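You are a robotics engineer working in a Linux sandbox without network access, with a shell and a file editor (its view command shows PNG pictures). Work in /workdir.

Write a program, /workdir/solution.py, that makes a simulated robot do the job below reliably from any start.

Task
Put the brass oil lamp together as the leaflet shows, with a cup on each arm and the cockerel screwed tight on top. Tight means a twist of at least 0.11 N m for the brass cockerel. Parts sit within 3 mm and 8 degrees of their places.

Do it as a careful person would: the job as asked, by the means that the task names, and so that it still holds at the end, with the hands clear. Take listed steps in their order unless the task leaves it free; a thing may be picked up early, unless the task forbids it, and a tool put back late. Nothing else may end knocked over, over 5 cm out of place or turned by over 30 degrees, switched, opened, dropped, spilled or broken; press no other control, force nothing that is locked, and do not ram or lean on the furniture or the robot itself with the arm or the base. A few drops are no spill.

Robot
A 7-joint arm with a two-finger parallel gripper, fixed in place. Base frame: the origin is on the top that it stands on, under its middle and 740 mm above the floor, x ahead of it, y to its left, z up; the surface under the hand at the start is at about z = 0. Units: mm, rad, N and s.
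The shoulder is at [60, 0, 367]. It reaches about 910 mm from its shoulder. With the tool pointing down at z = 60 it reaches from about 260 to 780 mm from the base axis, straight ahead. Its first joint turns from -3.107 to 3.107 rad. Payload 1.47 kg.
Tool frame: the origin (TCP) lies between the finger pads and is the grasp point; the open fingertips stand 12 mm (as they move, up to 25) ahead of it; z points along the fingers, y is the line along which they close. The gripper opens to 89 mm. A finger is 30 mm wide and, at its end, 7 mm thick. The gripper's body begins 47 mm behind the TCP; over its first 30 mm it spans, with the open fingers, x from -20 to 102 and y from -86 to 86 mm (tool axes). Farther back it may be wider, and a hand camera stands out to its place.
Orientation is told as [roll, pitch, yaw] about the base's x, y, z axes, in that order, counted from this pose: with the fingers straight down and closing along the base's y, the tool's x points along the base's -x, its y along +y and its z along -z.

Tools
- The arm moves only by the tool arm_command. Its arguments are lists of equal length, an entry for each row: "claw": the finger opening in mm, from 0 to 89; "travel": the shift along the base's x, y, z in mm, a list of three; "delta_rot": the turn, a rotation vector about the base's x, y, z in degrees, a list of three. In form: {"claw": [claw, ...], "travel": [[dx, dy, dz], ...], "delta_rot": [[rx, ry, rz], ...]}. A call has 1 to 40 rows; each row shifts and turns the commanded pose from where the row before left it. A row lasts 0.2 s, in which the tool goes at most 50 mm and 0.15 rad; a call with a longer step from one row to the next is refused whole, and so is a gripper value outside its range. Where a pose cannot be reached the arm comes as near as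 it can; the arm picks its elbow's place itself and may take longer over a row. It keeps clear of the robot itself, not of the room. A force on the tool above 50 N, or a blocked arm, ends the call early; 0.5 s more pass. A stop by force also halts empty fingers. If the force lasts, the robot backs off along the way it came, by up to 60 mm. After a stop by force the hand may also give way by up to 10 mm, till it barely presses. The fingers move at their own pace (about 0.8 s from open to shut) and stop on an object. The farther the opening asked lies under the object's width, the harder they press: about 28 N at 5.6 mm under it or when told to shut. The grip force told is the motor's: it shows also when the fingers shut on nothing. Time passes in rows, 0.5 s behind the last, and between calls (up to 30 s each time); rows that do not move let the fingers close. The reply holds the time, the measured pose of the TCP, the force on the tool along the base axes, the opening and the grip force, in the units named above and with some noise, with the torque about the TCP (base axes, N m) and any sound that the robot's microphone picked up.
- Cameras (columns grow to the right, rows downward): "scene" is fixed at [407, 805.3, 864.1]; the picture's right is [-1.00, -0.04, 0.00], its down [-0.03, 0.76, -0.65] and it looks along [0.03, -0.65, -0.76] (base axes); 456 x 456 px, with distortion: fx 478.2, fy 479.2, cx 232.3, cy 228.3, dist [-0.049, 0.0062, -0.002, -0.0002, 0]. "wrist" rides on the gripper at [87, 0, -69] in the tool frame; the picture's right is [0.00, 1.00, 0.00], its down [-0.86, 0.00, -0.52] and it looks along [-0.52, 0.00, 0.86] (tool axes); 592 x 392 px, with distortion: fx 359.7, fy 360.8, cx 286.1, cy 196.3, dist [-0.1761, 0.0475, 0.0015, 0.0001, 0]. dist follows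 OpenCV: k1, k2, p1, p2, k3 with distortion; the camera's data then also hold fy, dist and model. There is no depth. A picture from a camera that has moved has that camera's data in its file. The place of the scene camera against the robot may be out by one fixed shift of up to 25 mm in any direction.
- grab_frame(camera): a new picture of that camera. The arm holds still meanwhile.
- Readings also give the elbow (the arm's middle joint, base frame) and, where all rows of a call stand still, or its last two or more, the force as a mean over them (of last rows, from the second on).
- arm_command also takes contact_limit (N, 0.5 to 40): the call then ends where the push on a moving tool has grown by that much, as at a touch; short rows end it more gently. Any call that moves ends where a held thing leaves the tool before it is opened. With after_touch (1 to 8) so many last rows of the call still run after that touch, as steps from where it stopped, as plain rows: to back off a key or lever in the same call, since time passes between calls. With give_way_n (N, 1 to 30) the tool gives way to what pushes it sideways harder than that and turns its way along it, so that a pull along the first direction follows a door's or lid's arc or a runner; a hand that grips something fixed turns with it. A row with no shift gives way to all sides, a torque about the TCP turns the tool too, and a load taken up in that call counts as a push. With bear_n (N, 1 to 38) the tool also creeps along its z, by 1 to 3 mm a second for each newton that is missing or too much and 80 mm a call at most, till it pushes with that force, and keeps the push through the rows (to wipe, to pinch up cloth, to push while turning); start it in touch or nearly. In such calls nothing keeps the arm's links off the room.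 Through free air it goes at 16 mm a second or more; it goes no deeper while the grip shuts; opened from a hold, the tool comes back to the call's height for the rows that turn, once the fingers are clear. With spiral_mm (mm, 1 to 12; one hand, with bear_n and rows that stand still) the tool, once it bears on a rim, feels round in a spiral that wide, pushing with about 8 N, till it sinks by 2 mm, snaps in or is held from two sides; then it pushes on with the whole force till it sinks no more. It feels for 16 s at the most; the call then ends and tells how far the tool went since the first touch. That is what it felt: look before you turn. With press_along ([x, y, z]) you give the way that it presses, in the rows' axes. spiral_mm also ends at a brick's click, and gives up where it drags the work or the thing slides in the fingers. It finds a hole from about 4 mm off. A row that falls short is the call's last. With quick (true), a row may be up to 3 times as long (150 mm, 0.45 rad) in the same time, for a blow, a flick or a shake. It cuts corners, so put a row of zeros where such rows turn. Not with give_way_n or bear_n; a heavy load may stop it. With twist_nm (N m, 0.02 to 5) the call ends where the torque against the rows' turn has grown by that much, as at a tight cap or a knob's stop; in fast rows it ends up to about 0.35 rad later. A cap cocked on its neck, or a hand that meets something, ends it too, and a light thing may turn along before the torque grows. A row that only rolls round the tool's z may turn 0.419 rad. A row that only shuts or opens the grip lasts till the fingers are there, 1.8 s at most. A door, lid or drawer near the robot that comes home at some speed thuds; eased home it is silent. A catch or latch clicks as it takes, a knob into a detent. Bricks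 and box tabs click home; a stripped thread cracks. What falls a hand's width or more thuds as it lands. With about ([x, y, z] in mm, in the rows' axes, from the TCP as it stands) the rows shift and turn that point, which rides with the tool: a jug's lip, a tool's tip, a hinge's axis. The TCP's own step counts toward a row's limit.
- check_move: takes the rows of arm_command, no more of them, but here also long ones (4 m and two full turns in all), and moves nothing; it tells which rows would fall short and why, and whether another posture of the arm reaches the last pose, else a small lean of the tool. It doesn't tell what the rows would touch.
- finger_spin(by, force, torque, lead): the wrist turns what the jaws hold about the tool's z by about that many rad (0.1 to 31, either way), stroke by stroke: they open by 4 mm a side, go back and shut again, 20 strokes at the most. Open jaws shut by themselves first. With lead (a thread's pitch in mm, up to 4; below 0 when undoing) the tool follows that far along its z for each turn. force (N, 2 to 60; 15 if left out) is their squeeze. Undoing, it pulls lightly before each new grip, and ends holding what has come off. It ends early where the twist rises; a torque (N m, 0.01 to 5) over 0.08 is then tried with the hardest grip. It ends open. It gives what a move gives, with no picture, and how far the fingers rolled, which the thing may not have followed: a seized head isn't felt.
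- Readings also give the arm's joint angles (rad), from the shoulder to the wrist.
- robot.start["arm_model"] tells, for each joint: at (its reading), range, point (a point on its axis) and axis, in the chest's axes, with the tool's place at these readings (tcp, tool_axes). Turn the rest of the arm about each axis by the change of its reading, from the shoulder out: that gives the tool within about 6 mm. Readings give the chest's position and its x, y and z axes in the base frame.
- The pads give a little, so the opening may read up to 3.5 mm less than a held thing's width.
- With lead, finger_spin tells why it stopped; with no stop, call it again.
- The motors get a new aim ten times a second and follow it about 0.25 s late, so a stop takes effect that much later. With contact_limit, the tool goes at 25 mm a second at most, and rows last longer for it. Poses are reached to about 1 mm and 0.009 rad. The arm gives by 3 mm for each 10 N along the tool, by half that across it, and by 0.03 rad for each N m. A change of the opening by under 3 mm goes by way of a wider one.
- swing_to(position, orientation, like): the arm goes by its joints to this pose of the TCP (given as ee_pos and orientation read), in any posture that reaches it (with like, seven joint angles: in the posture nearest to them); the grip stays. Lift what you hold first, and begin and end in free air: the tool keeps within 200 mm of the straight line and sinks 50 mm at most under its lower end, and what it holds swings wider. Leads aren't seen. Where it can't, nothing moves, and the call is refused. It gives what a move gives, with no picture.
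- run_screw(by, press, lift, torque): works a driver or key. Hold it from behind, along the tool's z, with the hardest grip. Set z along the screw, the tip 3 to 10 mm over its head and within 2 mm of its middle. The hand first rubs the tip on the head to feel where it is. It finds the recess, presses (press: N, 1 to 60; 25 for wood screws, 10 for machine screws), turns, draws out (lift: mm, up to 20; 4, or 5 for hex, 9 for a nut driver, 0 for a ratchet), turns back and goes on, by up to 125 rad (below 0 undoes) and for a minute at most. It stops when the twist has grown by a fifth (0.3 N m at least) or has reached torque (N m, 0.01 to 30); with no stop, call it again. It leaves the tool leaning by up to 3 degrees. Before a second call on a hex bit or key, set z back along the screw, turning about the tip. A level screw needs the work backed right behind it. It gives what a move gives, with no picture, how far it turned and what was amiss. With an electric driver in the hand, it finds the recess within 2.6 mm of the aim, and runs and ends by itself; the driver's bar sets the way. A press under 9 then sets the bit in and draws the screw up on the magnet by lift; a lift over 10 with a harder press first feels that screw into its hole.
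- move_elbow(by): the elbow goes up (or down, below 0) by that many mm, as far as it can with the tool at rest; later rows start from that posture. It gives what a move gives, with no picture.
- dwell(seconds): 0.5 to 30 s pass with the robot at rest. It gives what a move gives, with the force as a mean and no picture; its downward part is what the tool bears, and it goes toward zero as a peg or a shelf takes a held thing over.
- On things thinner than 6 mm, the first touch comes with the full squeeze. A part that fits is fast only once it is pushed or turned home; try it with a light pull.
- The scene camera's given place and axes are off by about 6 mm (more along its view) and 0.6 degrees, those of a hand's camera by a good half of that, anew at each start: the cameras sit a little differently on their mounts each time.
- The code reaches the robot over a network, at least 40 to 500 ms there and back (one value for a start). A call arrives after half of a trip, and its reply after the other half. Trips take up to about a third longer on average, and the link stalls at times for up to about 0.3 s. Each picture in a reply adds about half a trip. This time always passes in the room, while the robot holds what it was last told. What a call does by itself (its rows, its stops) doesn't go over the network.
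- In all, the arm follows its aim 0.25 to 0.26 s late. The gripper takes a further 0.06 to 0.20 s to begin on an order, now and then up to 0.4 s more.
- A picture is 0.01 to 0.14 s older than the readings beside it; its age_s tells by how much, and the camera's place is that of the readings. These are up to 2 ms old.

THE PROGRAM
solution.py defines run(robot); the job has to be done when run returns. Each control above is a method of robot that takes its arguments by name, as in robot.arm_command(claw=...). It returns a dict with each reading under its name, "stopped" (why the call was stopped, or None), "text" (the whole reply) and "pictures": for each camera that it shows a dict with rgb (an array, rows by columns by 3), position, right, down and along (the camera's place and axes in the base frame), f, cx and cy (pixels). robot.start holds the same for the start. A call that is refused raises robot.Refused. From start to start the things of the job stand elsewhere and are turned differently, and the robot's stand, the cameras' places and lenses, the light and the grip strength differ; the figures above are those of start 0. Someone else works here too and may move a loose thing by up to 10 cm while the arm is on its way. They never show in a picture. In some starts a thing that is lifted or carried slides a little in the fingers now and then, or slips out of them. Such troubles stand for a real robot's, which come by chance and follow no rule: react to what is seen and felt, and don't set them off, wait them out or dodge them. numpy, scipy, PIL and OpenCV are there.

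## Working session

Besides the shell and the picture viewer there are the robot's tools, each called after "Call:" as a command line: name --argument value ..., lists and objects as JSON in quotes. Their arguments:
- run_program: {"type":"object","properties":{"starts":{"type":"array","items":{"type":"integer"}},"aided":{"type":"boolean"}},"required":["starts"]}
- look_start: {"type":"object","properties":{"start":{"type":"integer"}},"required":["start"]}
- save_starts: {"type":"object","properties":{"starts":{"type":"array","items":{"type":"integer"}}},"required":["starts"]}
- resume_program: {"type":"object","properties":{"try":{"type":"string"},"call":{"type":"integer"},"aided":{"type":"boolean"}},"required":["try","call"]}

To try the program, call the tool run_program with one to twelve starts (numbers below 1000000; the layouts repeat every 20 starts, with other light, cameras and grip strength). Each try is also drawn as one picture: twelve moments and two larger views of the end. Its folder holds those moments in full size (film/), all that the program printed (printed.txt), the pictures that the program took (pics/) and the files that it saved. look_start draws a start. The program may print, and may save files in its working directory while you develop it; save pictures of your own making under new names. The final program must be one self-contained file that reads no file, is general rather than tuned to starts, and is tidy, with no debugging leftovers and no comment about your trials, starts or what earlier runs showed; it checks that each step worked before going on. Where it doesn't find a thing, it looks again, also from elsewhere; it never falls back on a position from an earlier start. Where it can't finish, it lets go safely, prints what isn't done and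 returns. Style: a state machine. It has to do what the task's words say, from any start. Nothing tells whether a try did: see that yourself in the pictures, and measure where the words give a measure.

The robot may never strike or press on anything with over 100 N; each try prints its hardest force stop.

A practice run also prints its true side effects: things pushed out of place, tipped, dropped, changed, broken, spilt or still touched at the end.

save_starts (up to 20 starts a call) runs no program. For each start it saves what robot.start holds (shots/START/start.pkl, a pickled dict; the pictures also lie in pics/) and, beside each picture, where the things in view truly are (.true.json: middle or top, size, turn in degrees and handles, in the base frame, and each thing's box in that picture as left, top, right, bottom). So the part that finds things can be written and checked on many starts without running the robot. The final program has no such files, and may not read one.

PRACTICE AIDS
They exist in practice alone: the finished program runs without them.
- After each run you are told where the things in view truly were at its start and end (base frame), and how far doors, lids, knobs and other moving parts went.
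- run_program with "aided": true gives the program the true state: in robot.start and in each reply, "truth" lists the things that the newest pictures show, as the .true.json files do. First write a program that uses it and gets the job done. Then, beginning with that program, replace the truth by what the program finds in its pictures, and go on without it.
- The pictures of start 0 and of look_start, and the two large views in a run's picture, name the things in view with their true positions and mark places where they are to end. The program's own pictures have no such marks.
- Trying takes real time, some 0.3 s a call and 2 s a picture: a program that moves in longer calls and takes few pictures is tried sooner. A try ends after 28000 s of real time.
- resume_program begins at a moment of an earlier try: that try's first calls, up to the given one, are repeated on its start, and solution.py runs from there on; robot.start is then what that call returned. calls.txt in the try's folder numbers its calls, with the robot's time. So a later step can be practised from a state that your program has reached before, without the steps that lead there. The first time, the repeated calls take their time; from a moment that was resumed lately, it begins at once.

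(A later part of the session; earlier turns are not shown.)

```bash
cd /workdir; for s in 2 5 8 11; do echo "== $s"; grep -B4 -A7 SLIPPED runs/013_start$s/log.txt | cut -c1-230; done; echo == 7; sed -n '/PICK cockerel/,$p' runs/013_start7/log.txt | head -14 | cut -c1-200; echo == 10; sed -n '/SCREW/,/MEASURE cup/p' runs/013_start10/log.txt | cut -c1-150 | head -40
```

```text
== 2
[180]   sees cockerel [0.91] [265.] [-0.02  0.14 -0.12]
[181] width 29.6 25.1 [-0.1, -0.6, -0.2]
[184] in hand 29.6 [-0.  0. -0.] [-0.  0. -0.] 0.57
[184] CARRY cockerel 363.1
[185] SLIPPED [ 300.2 -131.4  259.5] ['chest axes: [[1.0, 0.0, 0.0], [0.0, 1.0, 0.0], [0.0, 0.0, 1.0]]', 'heard: thud']
[185] SEARCH  367.5
[199]   guess cockerel [-182.72 -210.05    0.01] 0.6156731548930147 [0.13] [207.]
[199]   guess cockerel [-182.55 -212.4     0.02] 0.6152336818956631 [0.16] [192.]
[199]   guess cockerel [-182.92 -209.12   -0.01] 0.5961456219385889 [0.1] [221.]
[199]   guess cockerel [-255.07 -164.      0.03] 0.5778937935829163 [0.26] [87.]
[199]   guess cockerel [-210.99 -216.28    0.01] 0.5483822226524353 [0.1] [167.]
[199]   guess cockerel [-285.52 -182.22   -0.  ] 0.548080563545227 [0.25] [105.]
== 5
[35] [586.15 111.24   0.07] (26, 40) heading -113.0 True [ 0.41  1.01  0.    1.27 -0.46  1.42 -0.55]
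[37] None [-1.2  -0.24  0.25]
[38]   sees pan [0.59] [808.] [ 0.   -2.84 -1.24]
[39] width 25.3 27.7 [-0.4, -0.1, -0.5]
[41] SLIPPED [589.9 119.3  80.5] ['chest position: [0.0, -0.1, 366.8]', 'chest axes: [[1.0, 0.0, 0.0], [0.0, 1.0, 0.0], [0.0, 0.0, 1.0]]']
[41] SEARCH  114.1
[49]   guess pan [587.55 115.51   0.07] 0.9138944252386637 [0.98] [2025.]
[49]   guess cup [500.89 -10.5    0.15] 0.8338907509292462 [0.73] [342.]
[49] CHOOSE  128.2
[49] MEASURE pan 128.2
[53] [0.97] [587.23 115.23  -0.04]
[53] PICK pan 136.3
--
[289] [751.4  355.34   0.04] (46, 30) heading 63.0 True [ 0.44  1.17 -0.04  1.04  0.65  0.61  1.99]
[291] None [ 0.17  0.42 -0.3 ]
[292]   sees cup [0.96] [251.] [ 0.87  1.35 -1.04]
[293] width 45.6 27.8 [-0.4, -0.1, 0.1]
[295] SLIPPED [747.8 349.6  91.2] ['chest axes: [[1.0, 0.0, 0.0], [0.0, 1.0, 0.0], [0.0, 0.0, 1.0]]', 'stopped in row 5: the held thing left the tool; the commanded pose is now the measured one']
[295] SEARCH  629.9
[303]   guess cup [673.98 280.64   0.18] 0.8559274281271899 [0.91] [345.]
[303]   guess cup [752.1  356.77  -0.05] 0.8329071021865857 [0.9] [272.]
[303] CHOOSE  641.5
[303] MEASURE cup 641.5
[307] [0.95] [751.83 356.87   0.1 ]
[307] PICK cup 651.8
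== 8
[157] [319.9   26.45  -0.04] (32, 15) heading -214.0 True [ 0.04  0.06 -0.02  2.79  0.3   0.53  0.34]
[159] None [-0.24  0.7   0.29]
[160]   sees bead [0.91] [341.] [ 0.29 -0.32  0.15]
[161] width 30.7 27.8 [0.3, -0.7, -0.8]
[163] SLIPPED [322.5  23.8  93. ] ['chest axes: [[1.0, 0.0, 0.0], [0.0, 1.0, 0.0], [0.0, 0.0, 1.0]]', 'stopped in row 6: the held thing left the tool; the commanded pose is now the measured one']
[163] SEARCH  372.4
[171]   guess bead [323.61  24.66   0.2 ] 0.8626517643287437 [0.88] [324.]
[171] CHOOSE  390.0
[171] MEASURE bead 390.0
[175] [0.9] [323.58  24.68   0.22]
[175] PICK bead 399.0
[178]   sees bead [0.95] [222.] [0.28 0.11 0.27]
== 11
[250] [803.81 291.79  -0.51] (46, 30) heading 2.0 True [ 0.4   1.21  0.    1.   -0.41  0.46 -2.44]
[252] None [ 0.37 -0.93 -0.1 ]
[253]   sees cup [0.97] [260.] [-0.43 -0.24  0.03]
[254] width 45.0 21.6 [0.2, -0.2, -0.3]
[256] SLIPPED [796.5 292.4  90.6] ['chest axes: [[1.0, 0.0, 0.0], [0.0, 1.0, 0.0], [0.0, 0.0, 1.0]]', 'stopped in row 5: the held thing left the tool; the commanded pose is now the measured one']
[256] SEARCH  614.5
[264]   guess cup [803.42 293.63  -0.09] 0.8344372561089167 [0.81] [273.]
[264] CHOOSE  629.3
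[264] MEASURE cup 629.3
[268] [0.86] [803.33 293.57  -0.63]
[268] PICK cup 637.5
[270]   sees cup [0.98] [231.] [-0.01 -0.35 -0.47]
== 7
[148] PICK cockerel 354.6
[152]   sees cockerel [0.9] [205.] [-0.06 -0.09  0.62]
[152] [290.3   92.89   0.3 ] (29.6, 15) heading 59.0 True [ 2.   -1.29 -1.48  2.91  1.53 -1.13  0.79]
[154] None [-0.    0.71 -1.  ]
[155]   sees cockerel [0.96] [248.] [-0.42 -1.05  0.84]
[156] width 29.3 27.8 [0.2, 0.3, 0.3]
[159] in hand 29.3 [-0. -0. -0.] [ 0. -0.  0.] 0.58
[159] CARRY cockerel 380.6
[168] TROUBLE no clear way
[168] RECOVER cockerel 389.7
[170] in hand 29.3 [-0. -0. -0.] [ 0. -0.  0.] 0.54
[170] PUT_DOWN cockerel 396.2
[178] TROUBLE no clear way
[178] RECOVER cockerel 396.2
== 10
[187] SCREW cockerel 388.1
[191] regrip 28.8 [ 0.2  -0.99 -0.87] [-0.2, -3.0, 0.5] [-0.03, -0.01, -0.01]
[192]   None [ 1.3  -0.09 36.4 ] [2.1, -1.9, 3.2] [0.07, 0.21, 0.03] 2.033
[193]   None [ 1.6  -0.19 36.3 ] [1.1, -1.7, 4.7] [0.02, 0.08, 0.01] 2.346
[198] regrip 29.1 [ 0.3  -0.89 -0.37] [1.4, -2.4, 0.3] [0.0, -0.05, 0.02]
[199]   stopped in row 26: the arm was [ 1.1  -0.09 36.  ] [1.8, -0.2, -0.4] [0.18, 0.16, 0.01] 1.934
[199] TROUBLE the turn was stopped: stopped in row 26: the arm was blocked (arm near the robot's body); the commanded pose is now the measured one
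[199] RECOVER cockerel 419.7
[202] CHOOSE cockerel 424.6
[202] SCREW cockerel 424.6
[206] regrip 30.0 [ 0.8  -0.69  0.13] [0.8, -2.6, -0.2] [-0.07, -0.02, -0.02]
[207]   None [ 0.9  -0.49 36.6 ] [-2.0, -0.6, 5.7] [-0.03, 0.09, -0.02] 1.995
[208]   None [ 0.9  -0.59 36.5 ] [-3.4, -1.1, 6.7] [0.01, 0.02, 0.03] 2.34
[211] regrip 29.9 [ 0.4  -0.79 -0.08] [0.8, -1.9, -0.3] [-0.04, -0.04, -0.03]
[212]   None [ 1.3   0.11 35.4 ] [0.6, -4.2, 7.3] [0.03, 0.1, 0.05] 2.066
[213]   stopped in row 1: the arm was  [ 1.3   0.11 35.4 ] [0.0, 0.6, 0.3] [-0.02, -0.04, 0.05] 2.066
[213] TROUBLE the turn was stopped: stopped in row 1: the arm was blocked (arm near the robot's body); the commanded pose is now the measured one
[213] RECOVER cockerel 455.8
[216] CHOOSE cockerel 459.8
[216] SCREW cockerel 459.8
[220] regrip 29.4 [ 0.2  -0.79 -0.58] [2.6, -4.7, 0.0] [-0.07, -0.03, -0.05]
[221]   None [ 1.5   0.21 35.1 ] [2.3, 2.2, 0.9] [0.01, 0.17, -0.02] 1.998
[222]   None [ 1.7   0.01 35.  ] [0.9, -2.7, 4.1] [-0.02, 0.17, 0.01] 2.344
[225] regrip 29.1 [ 0.4  -0.89 -0.27] [1.5, -3.5, -0.1] [-0.01, -0.04, -0.01]
[226]   None [ 1.2  -0.09 34.6 ] [0.3, -2.9, 4.4] [-0.07, -0.16, -0.04] 2.072
[227]   None [ 1.3  -0.19 34.6 ] [0.9, -1.6, 4.1] [-0.07, 0.01, -0.04] 2.402
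[230] regrip 29.3 [-0.   -0.69  0.02] [1.5, -2.8, -0.2] [-0.06, -0.03, -0.02]
[231]   None [ 1.7   0.31 34.2 ] [2.9, -3.8, 3.8] [0.13, 0.18, 0.0] 2.084
[232]   None [ 1.8   0.11 34.1 ] [5.4, -3.9, 5.4] [0.08, 0.4, 0.03] 2.393
[235] regrip 29.3 [ 0.3  -0.69  0.22] [0.5, -2.1, -0.3] [0.03, 0.0, 0.02]
[236]   None [ 1.2   0.21 33.6 ] [0.6, -2.9, 3.3] [-0.05, 0.0, 0.01] 2.084
[237]   stopped in row 2: the arm was  [ 1.2   0.21 33.6 ] [-1.1, -0.4, 1.7] [-0.07, -0.13, 0.02] 2.1
[237] TROUBLE the turn was stopped: stopped in row 2: the arm was blocked (arm near the robot's body); the commanded pose is now the measured one
[237] RECOVER cockerel 521.1
[240] CHOOSE cockerel 525.1
[240] SCREW cockerel 525.1
[247] regrip 28.7 [-0.4  -0.49  0.42] [-1.5, -2.5, 2.4] [-0.11, 0.01, 0.01]
[248]   None [ 1.9   0.61 33.7 ] [1.5, 0.7, 4.6] [0.15, 0.34, 0.02] 2.012
[249]   None [ 2.2   0.21 33.5 ] [5.0, -0.9, 2.3] [-0.03, 0.15, 0.02] 2.342
[252] regrip 29.3 [ 0.5  -0.49  0.32] [1.8, -2.9, 0.8] [-0.04, -0.02, -0.03]
```

View /workdir/runs/013_start2/film.png

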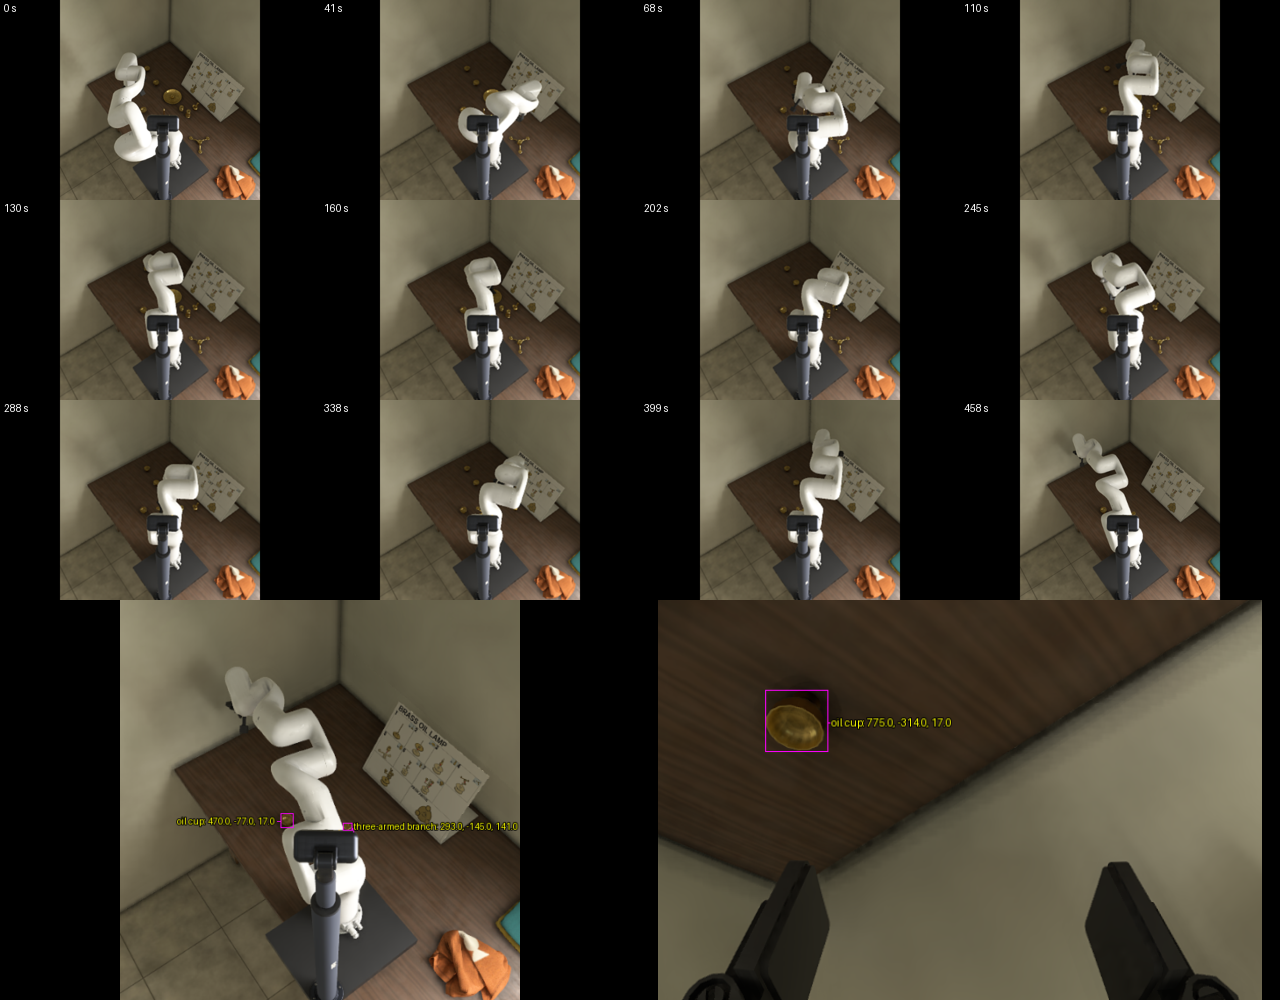

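```bash
cd /workdir && wc -l src/*.py dev/*.py && cat src/a_shapes.py
```

```text
   222 src/a_shapes.py
   419 src/b_vision.py
   349 src/c_arm.py
   566 src/d_job.py
    42 dev/base.py
    15 dev/e1.py
    32 dev/e2.py
    44 dev/e3.py
    19 dev/fake.py
    12 dev/geo.py
    30 dev/kin.py
    19 dev/mont.py
    17 dev/pics.py
    68 dev/plan.py
    75 dev/recorder.py
    18 dev/rect.py
    19 dev/replay.py
    15 dev/resume.py
    49 dev/rv.py
    61 dev/shape2.py
    71 dev/shapefit.py
    18 dev/show.py
  1556 dev/sol.py
    17 dev/t1.py
     6 dev/t2.py
    14 dev/t3.py
    16 dev/t4.py
     6 dev/t5.py
     8 dev/truth.py
    64 dev/vis.py
  3867 total
"""Assembles the brass oil lamp: pan, column, branch and bead go down the rod of the foot,
the cockerel is screwed on top, and a cup goes on each arm.

Parts are found and measured by fitting their outlines in the hand camera's pictures.
Lengths are in mm, angles in rad; a pose is a 4 x 4 matrix in the base frame.
"""
import itertools
from collections import Counter, namedtuple
from copy import copy
from enum import Enum

import cv2
import numpy as np
from scipy.sparse.csgraph import dijkstra
from scipy.spatial import cKDTree
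from scipy.spatial.transform import Rotation

UP = np.array([0.0, 0.0, 1.0])
FINGERS_DOWN = np.diag([-1.0, 1.0, -1.0])
deg = np.radians


class Trouble(Exception):
    """A step did not go as planned."""


class Slipped(Exception):
    """The part is no longer between the fingers."""


class NoWay(Trouble):
    """The arm has no clear way to where it should go."""


# ---------------------------------------------------------------- geometry

def pose(position=(0, 0, 0), turn=(0, 0, 0)):
    T = np.eye(4)
    T[:3, :3] = Rotation.from_rotvec(turn).as_matrix()
    T[:3, 3] = position
    return T


def spin(angle):
    return pose(turn=angle * UP)


def raised(T, height):
    return pose(height * UP) @ T


def apply(T, points):
    return np.asarray(points) @ T[:3, :3].T + T[:3, 3]


def inverse(T):
    return np.linalg.inv(T)


def turn_between(A, B):
    """The rotation vector, in base axes, that takes the axes of A to those of B."""
    return Rotation.from_matrix(B[..., :3, :3] @ np.swapaxes(A[..., :3, :3], -1, -2)).as_rotvec()


def norm(v):
    return np.linalg.norm(v, axis=-1)


def wrap(angle):
    return (angle + np.pi) % (2 * np.pi) - np.pi


def bearing(v):
    return np.arctan2(v[1], v[0])


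def lean(T):
    """How far the z axis of T is from the vertical."""
    return np.arccos(np.clip(T[2, 2], -1, 1))


def stood(T):
    """The nearest pose that is upright on the table."""
    return pose(T[:3, 3] * [1, 1, 0]) @ spin(bearing(T[:2, 0]))


def tool_pose(position, heading, tilt):
    """Fingers down, then swung forward by tilt; a positive tilt brings the camera lower."""
    T = pose(position) @ spin(heading) @ pose(turn=(0, -tilt, 0))
    T[:3, :3] = T[:3, :3] @ FINGERS_DOWN
    return T


def heading_of(T):
    return bearing(T[:2, 1]) - np.pi / 2


def tilt_of(T):
    return np.arctan2(-T[2, 0], -T[2, 2])


def grid(*axes):
    return np.array(list(itertools.product(*axes)), float)


# ---------------------------------------------------------------- shapes, as lists of convex pieces

def turned(profile, sides=32, x=0.0):
    a = np.arange(sides) * 2 * np.pi / sides
    rings = [np.c_[x + r * np.cos(a), r * np.sin(a), np.full(sides, z)] for r, z in profile]
    return [np.vstack(pair) for pair in zip(rings, rings[1:])]


def tube(path, radius):
    a = np.arange(10) * 2 * np.pi / 10
    along = np.gradient(np.array(path, float), axis=0)
    along /= norm(along)[:, None]
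    rings = [np.c_[x - dz * radius * np.cos(a), radius * np.sin(a), z + dx * radius * np.cos(a)]
             for (x, z), (dx, dz) in zip(path, along)]
    return [np.vstack(pair) for pair in zip(rings, rings[1:])]


def plate(corners, half):
    return np.array([(x, y, z) for y in (-half, half) for x, z in corners], float)


ROD_TOP = 205.0
PEG_RADIUS, PEG_FOOT, PEG_TOP = 64.0, 10.0, 21.5
ARM_ANGLES = np.arange(3) * 2 * np.pi / 3
BRANCH_ARM = (tube([(13, 12), (22, 17.5), (30, 17.5), (45, 6), (60, 5)], 3.8)
              + turned([(8.5, 1.5), (12.2, 9), (12.2, PEG_FOOT), (3.7, PEG_FOOT), (3.7, PEG_TOP)],
                       20, PEG_RADIUS))
SHAPES = {
    "foot": turned([(62.1, 0), (62.3, 3.5), (56, 5), (55.4, 9.3), (50, 9.7), (42.8, 19.4), (30, 24), (16.5, 31.6),
                    (14.4, 35), (18.2, 40), (3.8, 40), (3.8, 202.5), (2.5, ROD_TOP)], 48),
    "pan": turned([(47, 0), (55, 3.5), (61.3, 12.1), (68.1, 13.4), (68.1, 14.3), (60, 14), (52, 5), (44, 3), (13, 3),
                   (13, 22)], 48),
    "column": turned([(16.2, 0), (16.3, 3.5), (10.5, 6.6), (18, 15.5), (19, 20.6), (16.1, 27.7), (11.1, 35.4),
                      (8.8, 52), (13.4, 54.8), (9.8, 58.2), (14.1, 62), (14.1, 66)]),
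    "branch": turned([(13.7, 0), (13.7, 26)]) + [apply(spin(a), p) for a in ARM_ANGLES for p in BRANCH_ARM],
    "bead": turned([(14.1, 0), (14.1, 2.6), (8.8, 5.9), (15.2, 13), (17, 17.6), (15.6, 22), (8.3, 29.4), (14, 33.3),
                    (14.1, 36)]),
    "cockerel": turned([(14.8, 0), (14.8, 14.8), (12.5, 17.6), (3, 22)]) + [plate(p, 4.9) for p in (
        [(-3.8, 22), (4.1, 22), (4.3, 27.5), (-4.1, 27.5)],
        [(-4.1, 27.5), (4.3, 27.5), (11.9, 31.6), (16.2, 38.3), (-1, 42.5), (-14.3, 33)],
        [(16.2, 38.3), (16.3, 50.4), (5.5, 45.5), (-1, 42.5)],
        [(-1, 42.5), (-8.1, 46.5), (-20.5, 42), (-14.3, 33)],
        [(-8.1, 46.5), (-20.5, 42), (-26.7, 56.8), (-18.7, 64.7), (-12.9, 62.3)],
        [(16.3, 50.4), (23.8, 58.4), (18.9, 64.1), (11.9, 67.5), (9.8, 61.3), (5.5, 45.5)])],
    "cup": turned([(11.9, 0), (11.8, 13.6), (18.8, 18.3), (21.7, 23.9), (23.1, 34)]),
}
PARTS = ["foot", "pan", "column", "branch", "bead", "cockerel", "cup", "cup", "cup"]
SEAT = {"pan": 40.0, "column": 62.0, "branch": 128.0, "bead": 154.0, "cockerel": 190.0}
SPINS = {"branch": deg(np.arange(0, 120, 12)), "cockerel": deg(np.arange(0, 360, 20))}
WAVY = {"pan": 1.3}
LEAFLET_WIDTH, LEAFLET_DEPTH, LEAFLET_HEIGHT = 424.0, 175.0, 265.0


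def skin(pieces, spacing):
    """Points about so far apart all over a shape."""
    points = []
    for piece in pieces:
        half = len(piece) // 2
        loops = [np.vstack([np.linspace(a, b, int(norm(piece - np.roll(piece, 1, 0))[1:half].max() / spacing) + 2)
                            for a, b in zip(loop, np.roll(loop, -1, 0))]) for loop in (piece[:half], piece[half:])]
        points.append(np.linspace(*loops, int(norm(loops[0] - loops[1]).max() / spacing) + 2).reshape(-1, 3))
    points = np.vstack(points)
    return points[np.unique(np.round(points / spacing), axis=0, return_index=True)[1]]


SKINS = {kind: skin(pieces, 6.0) for kind, pieces in SHAPES.items()}


class Thing:
    """A part and where it is: on the "table", in the "hand" or on the "lamp"."""

    def __init__(self, kind, T, where="table", pieces=None):
        self.kind, self.T, self.where = kind, T, where
        self.pieces = pieces or SHAPES[kind]
        points = np.vstack(SHAPES[kind])
        self.radius, self.height = norm(points[:, :2]).max(), points[:, 2].max()

    def at(self, T):
        return Thing(self.kind, T, self.where, self.pieces)

    @property
    def position(self):
        return self.T[:3, 3]

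    @property
    def middle(self):
        return apply(self.T, (0, 0, min(self.height / 2, 34)))


def fingertip(opening):
    """How far the fingertips stand ahead of the TCP."""
    return np.sqrt(66.0 ** 2 - (opening / 2 - 5.5) ** 2) - 41.0


def finger_boxes(opening):
    """Pads, their backs and the knuckles, as (low corner, high corner) in the tool frame."""
    y, z = opening / 2, fingertip(opening)
    one = np.array([[(-15, y, z - 49), (15, y + 7, z)],
                    [(-9, y + 7, z - 49), (9, y + 14, z - 6)],
                    [(-14, y + 2, z - 62), (14, y + 24, z - 40)]])
    return np.vstack([one, np.sort(one * [1, -1, 1], axis=1)])


def body_boxes(opening):
    """Links, housing, counterweight, camera with its stalk, and wrist."""
    y, z = 50 + 0.42 * opening, fingertip(opening) - 64
    return np.array([[(-8, -y, -85), (8, -opening / 2, z)], [(-8, opening / 2, -85), (8, y, z)],
                     [(-25, -52, -90), (25, 52, -49)], [(-35, -50, -151), (35, 50, -90)],
                     [(-54, -18, -119), (-30, 18, -83)],
                     [(73, -14, -100), (101, 14, -65)], [(73, -14, -95), (110, 14, -78)],
                     [(30, -6, -130), (80, 6, -90)], [(-40, -45, -295), (40, 45, -151)]], float)


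def box_corners(boxes):
    return boxes[:, grid((0, 1), (0, 1), (0, 1)).astype(int), np.arange(3)]
```

```bash
cd /workdir && cat src/b_vision.py
```

```text
# ---------------------------------------------------------------- pictures

class View:
    """An undistorted picture with its camera's pose and maps of what looks like brass or paper."""

    def __init__(self, picture, tool=None, opening=0.0, offset=0.0):
        height, width = picture["rgb"].shape[:2]
        self.size = np.array([width * 1.2, height * 1.2]).astype(int)
        self.f, self.centre = picture["f"], self.size / 2
        lens = np.array([[self.f, 0, picture["cx"]], [0, picture.get("fy", self.f), picture["cy"]], [0, 0, 1]])
        ideal = np.array([[self.f, 0, self.centre[0]], [0, self.f, self.centre[1]], [0, 0, 1]])
        u, v = cv2.initUndistortRectifyMap(lens, np.array(picture.get("dist", np.zeros(5)), float), None, ideal,
                                           tuple(self.size.tolist()), cv2.CV_32FC1)
        rgb = cv2.remap(picture["rgb"].astype(np.float32), u, v, cv2.INTER_CUBIC,
                        borderMode=cv2.BORDER_REPLICATE).clip(0, 255)
        self.inside = (u > 1) & (v > 1) & (u < width - 2) & (v < height - 2)
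        self.tone = np.sqrt(rgb)
        logs = np.log(cv2.GaussianBlur(rgb, (0, 0), 0.7) + 6)
        self.red, self.yellow = logs[..., 0] - logs[..., 1], logs[..., 1] - logs[..., 2]
        around = cv2.medianBlur((self.yellow.clip(0, 0.38) * 600).astype(np.uint8), 61) / 600
        glint = ((rgb[..., 0] - 215) / 25).clip(0, 1) * ((rgb[..., 0] - rgb[..., 2]) / 40 + 0.4).clip(0, 1)
        self.brass = np.maximum(((self.yellow - 0.36 - 0.42 * around) / 0.16 + 0.5).clip(0, 1),
                                glint).astype(np.float32)
        axes = Rotation.from_matrix(np.c_[picture["right"], picture["down"], picture["along"]])
        self.stated = self.T = pose(np.array(picture["position"]) - offset, axes.as_rotvec())
        self.tool, self.opening = tool, opening

    def project(self, points):
        local = (points - self.T[:3, 3]) @ self.T[:3, :3]
        return local[..., :2] / np.maximum(local[..., 2:], 5.0) * self.f + self.centre

    def on_level(self, pixels, z):
        """Where the rays through these pixels meet the height z; far away if they do not."""
        pixels = np.reshape(pixels, (-1, 2))
        rays = np.c_[(pixels - self.centre) / self.f, np.ones(len(pixels))] @ self.T[:3, :3].T
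        return self.T[:3, 3] + rays * ((z - self.T[2, 3]) / np.minimum(rays[:, 2:], -1e-3))

    def scale(self, point):
        """Pixels to the mm at a point."""
        return self.f / max((point - self.T[:3, 3]) @ self.T[:3, 2], 5.0)

    def shows(self, point):
        return bool(sample(self.inside, self.project(point)[None])[0] > 0.5) and self.scale(point) < 8

    def mask(self, shapes, grow=0):
        """The pixels covered by (pieces, pose) pairs."""
        covered = np.zeros(self.size[::-1], np.uint8)
        for pieces, T in shapes:
            for piece in pieces:
                points = apply(T, piece)
                if ((points - self.T[:3, 3]) @ self.T[:3, 2]).min() > 10:
                    fill(covered, self.project(points))
        return cv2.dilate(covered, disc(grow)) > 0

    def fingers(self, grow):
        shapes = [] if self.tool is None else [(box_corners(finger_boxes(self.opening)), self.tool)]
        return self.mask(shapes, grow)


def disc(radius):
    return cv2.getStructuringElement(cv2.MORPH_ELLIPSE, (2 * int(radius) + 1,) * 2)


def fill(canvas, pixels):
    cv2.fillConvexPoly(canvas, cv2.convexHull(np.round(pixels * 16).astype(np.int32)), 1, shift=4)


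def sample(image, pixels):
    pixels = np.asarray(pixels, np.float32)
    lines = pixels if pixels.ndim == 3 else pixels[None]
    values = cv2.remap(image.astype(np.float32, copy=False), lines[..., 0], lines[..., 1], cv2.INTER_LINEAR)
    return values if pixels.ndim == 3 else values[0]


def outline(view, thing):
    """Points of a part, in its own frame, that lie on its outline, and the outline's normals there."""
    fine = 3
    hulls = []
    for piece in thing.pieces:
        pixels = view.project(apply(thing.T, piece))
        order = cv2.convexHull(pixels.astype(np.float32), returnPoints=False)[:, 0]
        hulls.append((piece[order], pixels[order]))
    every = np.vstack([pixels for _, pixels in hulls])
    low, high = np.maximum(every.min(0), 0) - 4, np.minimum(every.max(0), view.size) + 4
    if (high - low).min() < 9 or np.abs(every).max() > 5000:
        return np.zeros((0, 3)), np.zeros((0, 2))
    covered = np.zeros(((high - low) * fine).astype(int)[::-1], np.uint8)
    for _, pixels in hulls:
        fill(covered, (pixels - low) * fine)
    points, normals = [], []
    for corners, pixels in hulls:
        sides = np.roll(pixels, -1, 0) - pixels
        lengths = norm(sides) + 1e-9
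        ends = np.r_[0, np.cumsum(lengths)]
        steps = np.arange(1.0, ends[-1], 2.0)
        side = np.searchsorted(ends, steps) - 1
        share = ((steps - ends[side]) / lengths[side])[:, None]
        normal = sides[side, ::-1] * [1, -1] / lengths[side, None]
        at = pixels[side] + sides[side] * share
        free = ((at > 0) & (at < view.size)).all(1)
        for out in (0.7, 2.5):
            u, v = np.round((at + out * normal - low) * fine).astype(int).clip(0, np.array(covered.shape[::-1]) - 1).T
            free &= covered[v, u] == 0
        points.append((corners[side] * (1 - share) + np.roll(corners, -1, 0)[side] * share)[free])
        normals.append(normal[free])
    return np.vstack(points), np.vstack(normals)


def find_edges(view, pixels, normals, reach):
    """Along each normal: how far off the step from brass to background is, and whether there is one."""
    steps = np.arange(-reach - 4, reach + 4.01, 0.5)
    lines = pixels[:, None] + steps[None, :, None] * normals[:, None]
    tone = sample(view.tone, lines)
    kernel = np.r_[np.ones(7) / 7, 0, 0, -np.ones(6) / 6].astype(np.float32)
    drop = cv2.filter2D(sample(view.brass, lines), -1, kernel[None], borderType=cv2.BORDER_REPLICATE)
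    slope = np.zeros_like(drop)
    slope[:, 1:-1] = norm(tone[:, 2:] - tone[:, :-2])
    peak = (slope >= np.roll(slope, 1, 1)) & (slope > np.roll(slope, -1, 1)) & (np.abs(steps) <= reach)
    merit = peak * drop.clip(0) * slope / (slope + 0.7) * (1 - 0.3 * (steps / reach) ** 2)
    rows, best = np.arange(len(pixels)), merit.argmax(1).clip(1, len(steps) - 2)
    left, top, right = (slope[rows, best + k] for k in (-1, 0, 1))
    between = 0.25 * (left - right) / np.minimum(left - 2 * top + right, -1e-3)
    return steps[best] + between.clip(-0.5, 0.5), merit[rows, best] > 0.1


def nudged(T, change, pivot):
    """T shifted and turned in its own axes about a point of its own."""
    return T @ pose(pivot + change[:3], change[3:]) @ pose(-pivot)


class Eye:
    """Measures parts in the hand camera's pictures, and that camera's error on its mount."""

    def __init__(self):
        self.error = np.zeros(6)
        self.calibrated = False

    def correct(self, view, error=None):
        error = self.error if error is None else error
        if view.tool is not None:
            view.T = view.stated @ pose(error[:3], error[3:])
        return view

    def blocked(self, view, others):
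        """Pixels that tell nothing: outside the picture, or on other parts."""
        return (cv2.dilate((~view.inside).astype(np.uint8), disc(5)) > 0) | view.mask(
            [(t.pieces, t.T) for t in others], 3 if self.calibrated else 6)

    def fit(self, things, views, spread, others=(), reach=6.0, calibrate=False):
        """Moves things onto their outlines in the views. spread is how far each may be off, as shifts and
        turns in its own axes. Returns the share of each outline that met an edge, and its length."""
        count = len(things)
        sigma = np.r_[np.tile(spread, count), np.repeat((4.0, 0.006) if calibrate else (1e-6, 1e-9), 3)]
        starts, mount = [t.T.copy() for t in things], self.error.copy()
        pivots = [apply(inverse(t.T), t.middle) for t in things]
        x = np.zeros(len(sigma))
        pairs = []
        for view in views:
            self.correct(view)
            fingers = view.fingers(5 if self.calibrated else 14)
            for k, thing in enumerate(things):
                rest = [t for t in dict.fromkeys([*things, *others]) if t is not thing]
                pairs.append((k, view, self.blocked(view, rest) | fingers))

        def misses(k, view, points, edges, normals, own, error):
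            self.correct(view, mount + error)
            seen = view.project(apply(nudged(starts[k], own, pivots[k]), points))
            return ((seen - edges) * normals).sum(1)

        for wide in (1.0, 0.6, 0.3, 0.0, 0.0):
            blocks, met, length = [], np.zeros(count), np.zeros(count)
            for k, view, blocked in pairs:
                self.correct(view)
                points, normals = outline(view, things[k])
                if len(points) < 8:
                    continue
                pixels = view.project(apply(things[k].T, points))
                usable = sample(blocked, pixels) == 0
                if usable.sum() < 8:
                    continue
                points, normals, pixels = points[usable], normals[usable], pixels[usable]
                scale = view.scale(things[k].middle)
                wavy = WAVY.get(things[k].kind, 0) * scale
                off, found = find_edges(view, pixels, normals, max(2.5, wide * reach * scale) + wavy)
                met[k] += (found & (np.abs(off) < 0.9 + 0.3 * scale + wavy)).sum()
                length[k] += len(off)
                if found.sum() < 6:
                    continue
                data = (k, view, points[found], (pixels + off[:, None] * normals)[found], normals[found])
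                columns = np.r_[6 * k:6 * k + 6, len(x) - 6:len(x)]
                now = misses(*data, *np.split(x[columns], 2))
                slopes = np.zeros((len(now), 12))
                for j in range(12 if calibrate else 6):
                    slopes[:, j] = (misses(*data, *np.split(x[columns] + 1e-4 * np.eye(12)[j], 2)) - now) / 1e-4
                blocks.append((columns, slopes * sigma[columns], now, max(0.7, wide * reach * scale / 2), 0.6 + wavy))
            step = np.zeros(len(x))
            for narrow in (1.0, 0.7, 0.5, 0.35):
                H, g = np.eye(len(x)), x / sigma
                for columns, J, now, soft, noise in blocks:
                    left = now + J @ step[columns]
                    weight = min(1.5, 75 / len(now)) / noise ** 2 / (1 + (left / max(noise, soft * narrow)) ** 2)
                    H[np.ix_(columns, columns)] += J.T @ (J * weight[:, None])
                    g[columns] += J.T @ (weight * now)
                step = -np.linalg.solve(H, g)
            x += step * sigma
            self.error = mount + x[-6:]
            for k, thing in enumerate(things):
                thing.T = nudged(starts[k], x[6 * k:6 * k + 6], pivots[k])
        for view in views:
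            self.correct(view)
        return met / np.maximum(length, 1), length

    def sees(self, thing, view, others, within=3.5):
        """Whether a picture shows a thing where it is thought to be."""
        trial = thing.at(thing.T)
        share, length = self.fit([trial], [view], (3, 3, 1, 0.002, 0.002, 0.03), others, reach=3)
        dbg("  sees", thing.kind, share, length, trial.position - thing.position)  #dbg
        return share[0] > 0.4 and length[0] > 20 and norm(trial.position - thing.position) < within


class Likeness:
    """The edges that a part shows when it is first gripped, by which a later slide in the fingers is measured."""

    def __init__(self, thing, view):
        slope = self.slopes(view)
        strength = norm(slope)
        rows, columns = np.nonzero(view.mask([(thing.pieces, thing.T)], 2) & view.inside & ~view.fingers(3)
                                   & (strength > 0.6))
        pixels, normals = np.c_[columns, rows], slope[rows, columns] / strength[rows, columns, None]
        crest = strength[rows, columns] >= np.maximum(*(sample(strength, pixels + s * normals) for s in (-1, 1)))
        chosen = np.random.default_rng(0).permutation(np.flatnonzero(crest))[:500]
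        pixels, self.normals = pixels[chosen], normals[chosen]
        surface = apply(inverse(view.T) @ thing.T, skin(thing.pieces, 1.0))
        nearest = cKDTree(surface[:, :2] / surface[:, 2:] * view.f + view.centre).query(pixels, 12)[1]
        rays = np.c_[(pixels - view.centre) / view.f, np.ones(len(pixels))]
        self.points = apply(inverse(view.tool) @ view.T, rays * surface[nearest, 2].min(1, keepdims=True))
        self.pivot = self.points.mean(0)
        self.grip, self.turns = inverse(view.tool) @ thing.T, thing.kind in SPINS

    @staticmethod
    def slopes(view, blur=0.9):
        tone = cv2.GaussianBlur(view.tone, (0, 0), blur)
        both = np.stack([cv2.Sobel(tone, -1, *d, scale=1 / 8) for d in ((1, 0), (0, 1))], -1)
        return both[..., 0, :] + both[..., 1, :] + both[..., 2, :]

    def slide(self, view):
        """The part's move in the tool frame since it was gripped, and how well the edges then match.
        Between the pads it can shift across and along the line of sight, pitch, and turn on its own axis."""
        eye = apply(inverse(view.tool), view.T[:3, 3]) * [1, 0, 1]
        along = (self.pivot * [1, 0, 1] - eye) / norm(self.pivot * [1, 0, 1] - eye)
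        axes = np.array([np.cross((0, 1, 0), along), along])

        def moves(trials):
            pitch, own = np.tile(np.eye(4), (2, len(trials), 1, 1))
            pitch[:, :3, :3] = Rotation.from_rotvec(np.outer(trials[:, 2], (0, 1, 0))).as_matrix()
            pitch[:, :3, 3] = self.pivot + trials[:, :2] @ axes - pitch[:, :3, :3] @ self.pivot
            own[:, :3, :3] = Rotation.from_rotvec(np.outer(trials[:, 3], UP)).as_matrix()
            return pitch @ self.grip @ own @ inverse(self.grip)

        def match(trials, blur):
            slope = self.slopes(view, blur)
            slope /= norm(slope)[..., None] + 0.15
            scores = []
            for M in np.array_split(view.tool @ moves(trials), len(trials) // 500 + 1):
                found = sample(slope, view.project(self.points @ M[:, :3, :3].transpose(0, 2, 1) + M[:, None, :3, 3]))
                scores.append(((found * self.normals).sum(-1) ** 4).mean(1))
            return np.concatenate(scores)

        turns = np.arange(-2, 3) if self.turns else np.zeros(1)
        trials = grid(np.arange(-16, 16.1, 0.8), np.arange(-15, 15.1, 3), deg(np.arange(-16, 16.1, 2)), [0])
        unmoved = grid([0], [0], [0], 0.08 * turns)
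        seeds = np.vstack([unmoved, trials[np.argsort(-match(trials, 2.0))[:8]]])
        for step in ((0.4, 1.2, 0.014, 0.025), (0.15, 0.4, 0.005, 0.008)):
            trials = (seeds[:, None] + grid(*[range(-2, 3)] * 3, turns) * step).reshape(-1, 4)
            scores = match(trials, 0.9).reshape(len(seeds), -1)
            seeds = trials.reshape(len(seeds), -1, 4)[np.arange(len(seeds)), scores.argmax(1)]
        scores = scores.max(1)
        scores[:len(unmoved)] *= 1.1
        return moves(seeds)[scores.argmax()], scores.max()


# ---------------------------------------------------------------- finding things

def brass_spots(view, ignore):
    """The middles of brass patches, as (place at half a cup's height, radius)."""
    brass = (view.brass > 0.5) & (view.red < 0.55) & (view.red > 0.0) & view.inside & ~ignore
    depth = cv2.distanceTransform(cv2.morphologyEx(brass.astype(np.uint8), cv2.MORPH_CLOSE, disc(2)), cv2.DIST_L2, 5)
    depth = cv2.GaussianBlur(depth, (0, 0), 1.0)
    pixels = np.argwhere((depth > 1.8) & (depth >= cv2.dilate(depth, disc(6))))[:, ::-1]
    spots = [(p, depth[v, u] / view.scale(p)) for (u, v), p in zip(pixels, view.on_level(pixels, 17.0))]
    return [(p, r) for p, r in spots if 4 < r < 85 and norm(p[:2]) < 1050]


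def overlap(view, maps, thing, slack):
    """How well a part's silhouette covers brass and is ringed by none, at its best shift within slack.
    Returns that match, the share of the silhouette in sight, and the shift on the table."""
    middle = thing.middle
    scale = view.scale(middle)
    pieces = [view.project(apply(thing.T, p)) for p in thing.pieces]
    ring, slack = int(max(3, 6 * scale)), int(slack * scale) + 1
    every = np.vstack(pieces)
    low = np.floor(np.maximum(every.min(0), -30)).astype(int) - ring - 1
    size = np.ceil(np.minimum(every.max(0), view.size + 30)).astype(int) + ring + 2 - low
    body = np.zeros(size[::-1], np.uint8)
    for pixels in pieces:
        fill(body, pixels - low)
    halo = (cv2.dilate(body, disc(ring)) - body).astype(np.float32)
    body = body.astype(np.float32)
    shift = np.float32([[1, 0, slack - low[0]], [0, 1, slack - low[1]]])
    known, brass = (cv2.warpAffine(image, shift, tuple((size + 2 * slack).tolist())) for image in maps)
    seen, hit, spill = (cv2.matchTemplate(image, stencil, cv2.TM_CCORR)
                        for image, stencil in ((known, body), (brass, body), (brass, halo)))
    match = hit / (seen + 1.5 * spill + 0.05 * body.sum())
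    v, u = np.unravel_index(match.argmax(), match.shape)
    moved = view.on_level(view.project(middle) + [u - slack, v - slack], middle[2])[0] - middle
    return match[v, u], seen[v, u] / body.sum(), moved


def best_pose(sights, trials, slack):
    """Of some trial poses of a part, the one that the views bear out best, shifted into place, and its match."""
    best = (0.0, trials[0])
    for trial in trials:
        results = [(*overlap(view, maps, trial, slack), view.scale(trial.middle)) for view, maps in sights]
        results = [(match, moved, share ** 3 * scale ** 2) for match, share, moved, scale in results if share > 0.55]
        if results:
            match, moved, weight = (np.array(column) for column in zip(*results))
            score = match @ weight / weight.sum()
            if score > best[0]:
                best = (score, trial.at(pose(np.average(moved, 0, weight * (match + 1e-6) ** 2)) @ trial.T))
    return best


def guess_parts(views, unknowns, models):
    """Where such parts may be standing, as (match, part), best first."""
    spots = sorted((s for view, unknown in zip(views, unknowns) for s in brass_spots(view, unknown)),
                   key=lambda s: -s[1])
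    seeds = []
    for place, radius in spots:
        if all(norm(place - other) > max(16, size) for other, size in seeds):
            seeds.append((place, radius))
    sights = [(view, ((~unknown).astype(np.float32), view.brass * ~unknown)) for view, unknown in zip(views, unknowns)]
    guesses = []
    for place, radius in seeds[:50]:
        near = sorted((s for s in sights if s[0].shows(place) and sample(s[1][0], [s[0].project(place)])[0]),
                      key=lambda s: -s[0].scale(place))[:4]
        if not near or np.mean([sample(cv2.blur(maps[1], (9, 9)), [view.project(place)]) for view, maps in near]) < 0.3:
            continue
        for model in models:
            if (radius > 30) == (model.kind in ("foot", "pan")):
                trials = [model.at(pose(place * [1, 1, 0]) @ spin(a)) for a in SPINS.get(model.kind, [0.0])]
                score, trial = best_pose(near[:2], trials, 14 + radius / 4)
                if score > 0.35:
                    guesses.append(best_pose(near, [trial], 8))
    return sorted((g for g in guesses if g[0] > 0.45), key=lambda g: -g[0])


def find_clutter(views, unknowns, around):
    """Points over whatever lies on the table in a colour that is neither wood nor brass."""
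    cells = grid(np.arange(-800, 801, 15), np.arange(-800, 801, 15), [20]) + around * [1, 1, 0]
    wood = np.median([view.red[~unknown][::20].mean() for view, unknown in zip(views, unknowns)])
    odd, seen = np.zeros(len(cells)), np.zeros(len(cells))
    for view, unknown in zip(views, unknowns):
        pixels = view.project(cells)
        known = sample(~unknown, pixels)
        odd += known * ((sample(view.red, pixels) > wood + 0.3) | (sample(view.red, pixels) < -0.15))
        seen += known
    return cells[odd > 0.5 * seen + 0.2] + 30 * UP


def woodiness(view):
    """A hue that is higher for the table's wood than for paper, and the pixels where it can be read."""
    hue = cv2.GaussianBlur(view.red - 0.5 * view.yellow, (0, 0), 1.5)
    plain = view.inside & (view.brass < 0.3) & ~view.fingers(14)
    return hue, plain


def find_leaflet(views, around):
    """The pose of the leaflet's lower edge (x along it, y towards its back), and how well it matched."""
    cell, cells = 10.0, 171
    ticks = (np.arange(cells) - cells // 2) * cell
    floor = np.stack(np.meshgrid(ticks, ticks), -1) + around[:2]
    maps = [woodiness(view) for view in views]
    level = np.percentile(np.concatenate([hue[plain][::7] for hue, plain in maps]), 85) - 0.07

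    def paper_at(z):
        total, count = np.zeros((cells, cells)), np.full((cells, cells), 0.3)
        for view, (hue, plain) in zip(views, maps):
            pixels = view.project(np.dstack([floor, np.full((cells, cells), z)]))
            seen = sample(plain, pixels)
            total += seen * ((level - sample(hue, pixels)) / 0.03).clip(-1, 1)
            count += seen
        return (total / count).astype(np.float32)

    half, slope = LEAFLET_WIDTH / 2, LEAFLET_DEPTH / LEAFLET_HEIGHT
    across = np.linspace(-half + 12, half - 12, 9)
    groups = [(1.0, [(x, z * slope + 10, z) for x in across for z in (0, 50, 130)]),
              (-0.6, [(x, y, 0) for x in across for y in (-10, -40)]),
              (-0.5, [(s * (half + x), y, 0) for s in (-1, 1) for x in (12, 35) for y in (5, 25)])]
    layers = {z: paper_at(z) for z in (0, 50, 130)}
    best = (-np.inf, None)
    for angle in deg(np.arange(0, 360, 2)):
        score = np.zeros((cells, cells), np.float32)
        for weight, points in groups:
            for x, y, z in apply(spin(angle), points):
                shift = np.float32([[1, 0, -x / cell], [0, 1, -y / cell]])
                score += weight / len(points) * cv2.warpAffine(layers[round(z)], shift, (cells, cells))
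        score[(floor - around[:2]) @ spin(angle)[:2, 1] < 0] = -np.inf
        v, u = np.unravel_index(score.argmax(), score.shape)
        if score[v, u] > best[0]:
            best = (score[v, u], pose((*floor[v, u], 0)) @ spin(angle))
    return best[1], best[0] / 2.1


def leaflet_sheet(leaflet, margin):
    x = LEAFLET_WIDTH / 2 + margin
    return [np.array([(s * x, y, z) for s in (-1, 1)
                      for y, z in ((0, 0), (LEAFLET_DEPTH, LEAFLET_HEIGHT), (LEAFLET_DEPTH, 0))])], leaflet
```

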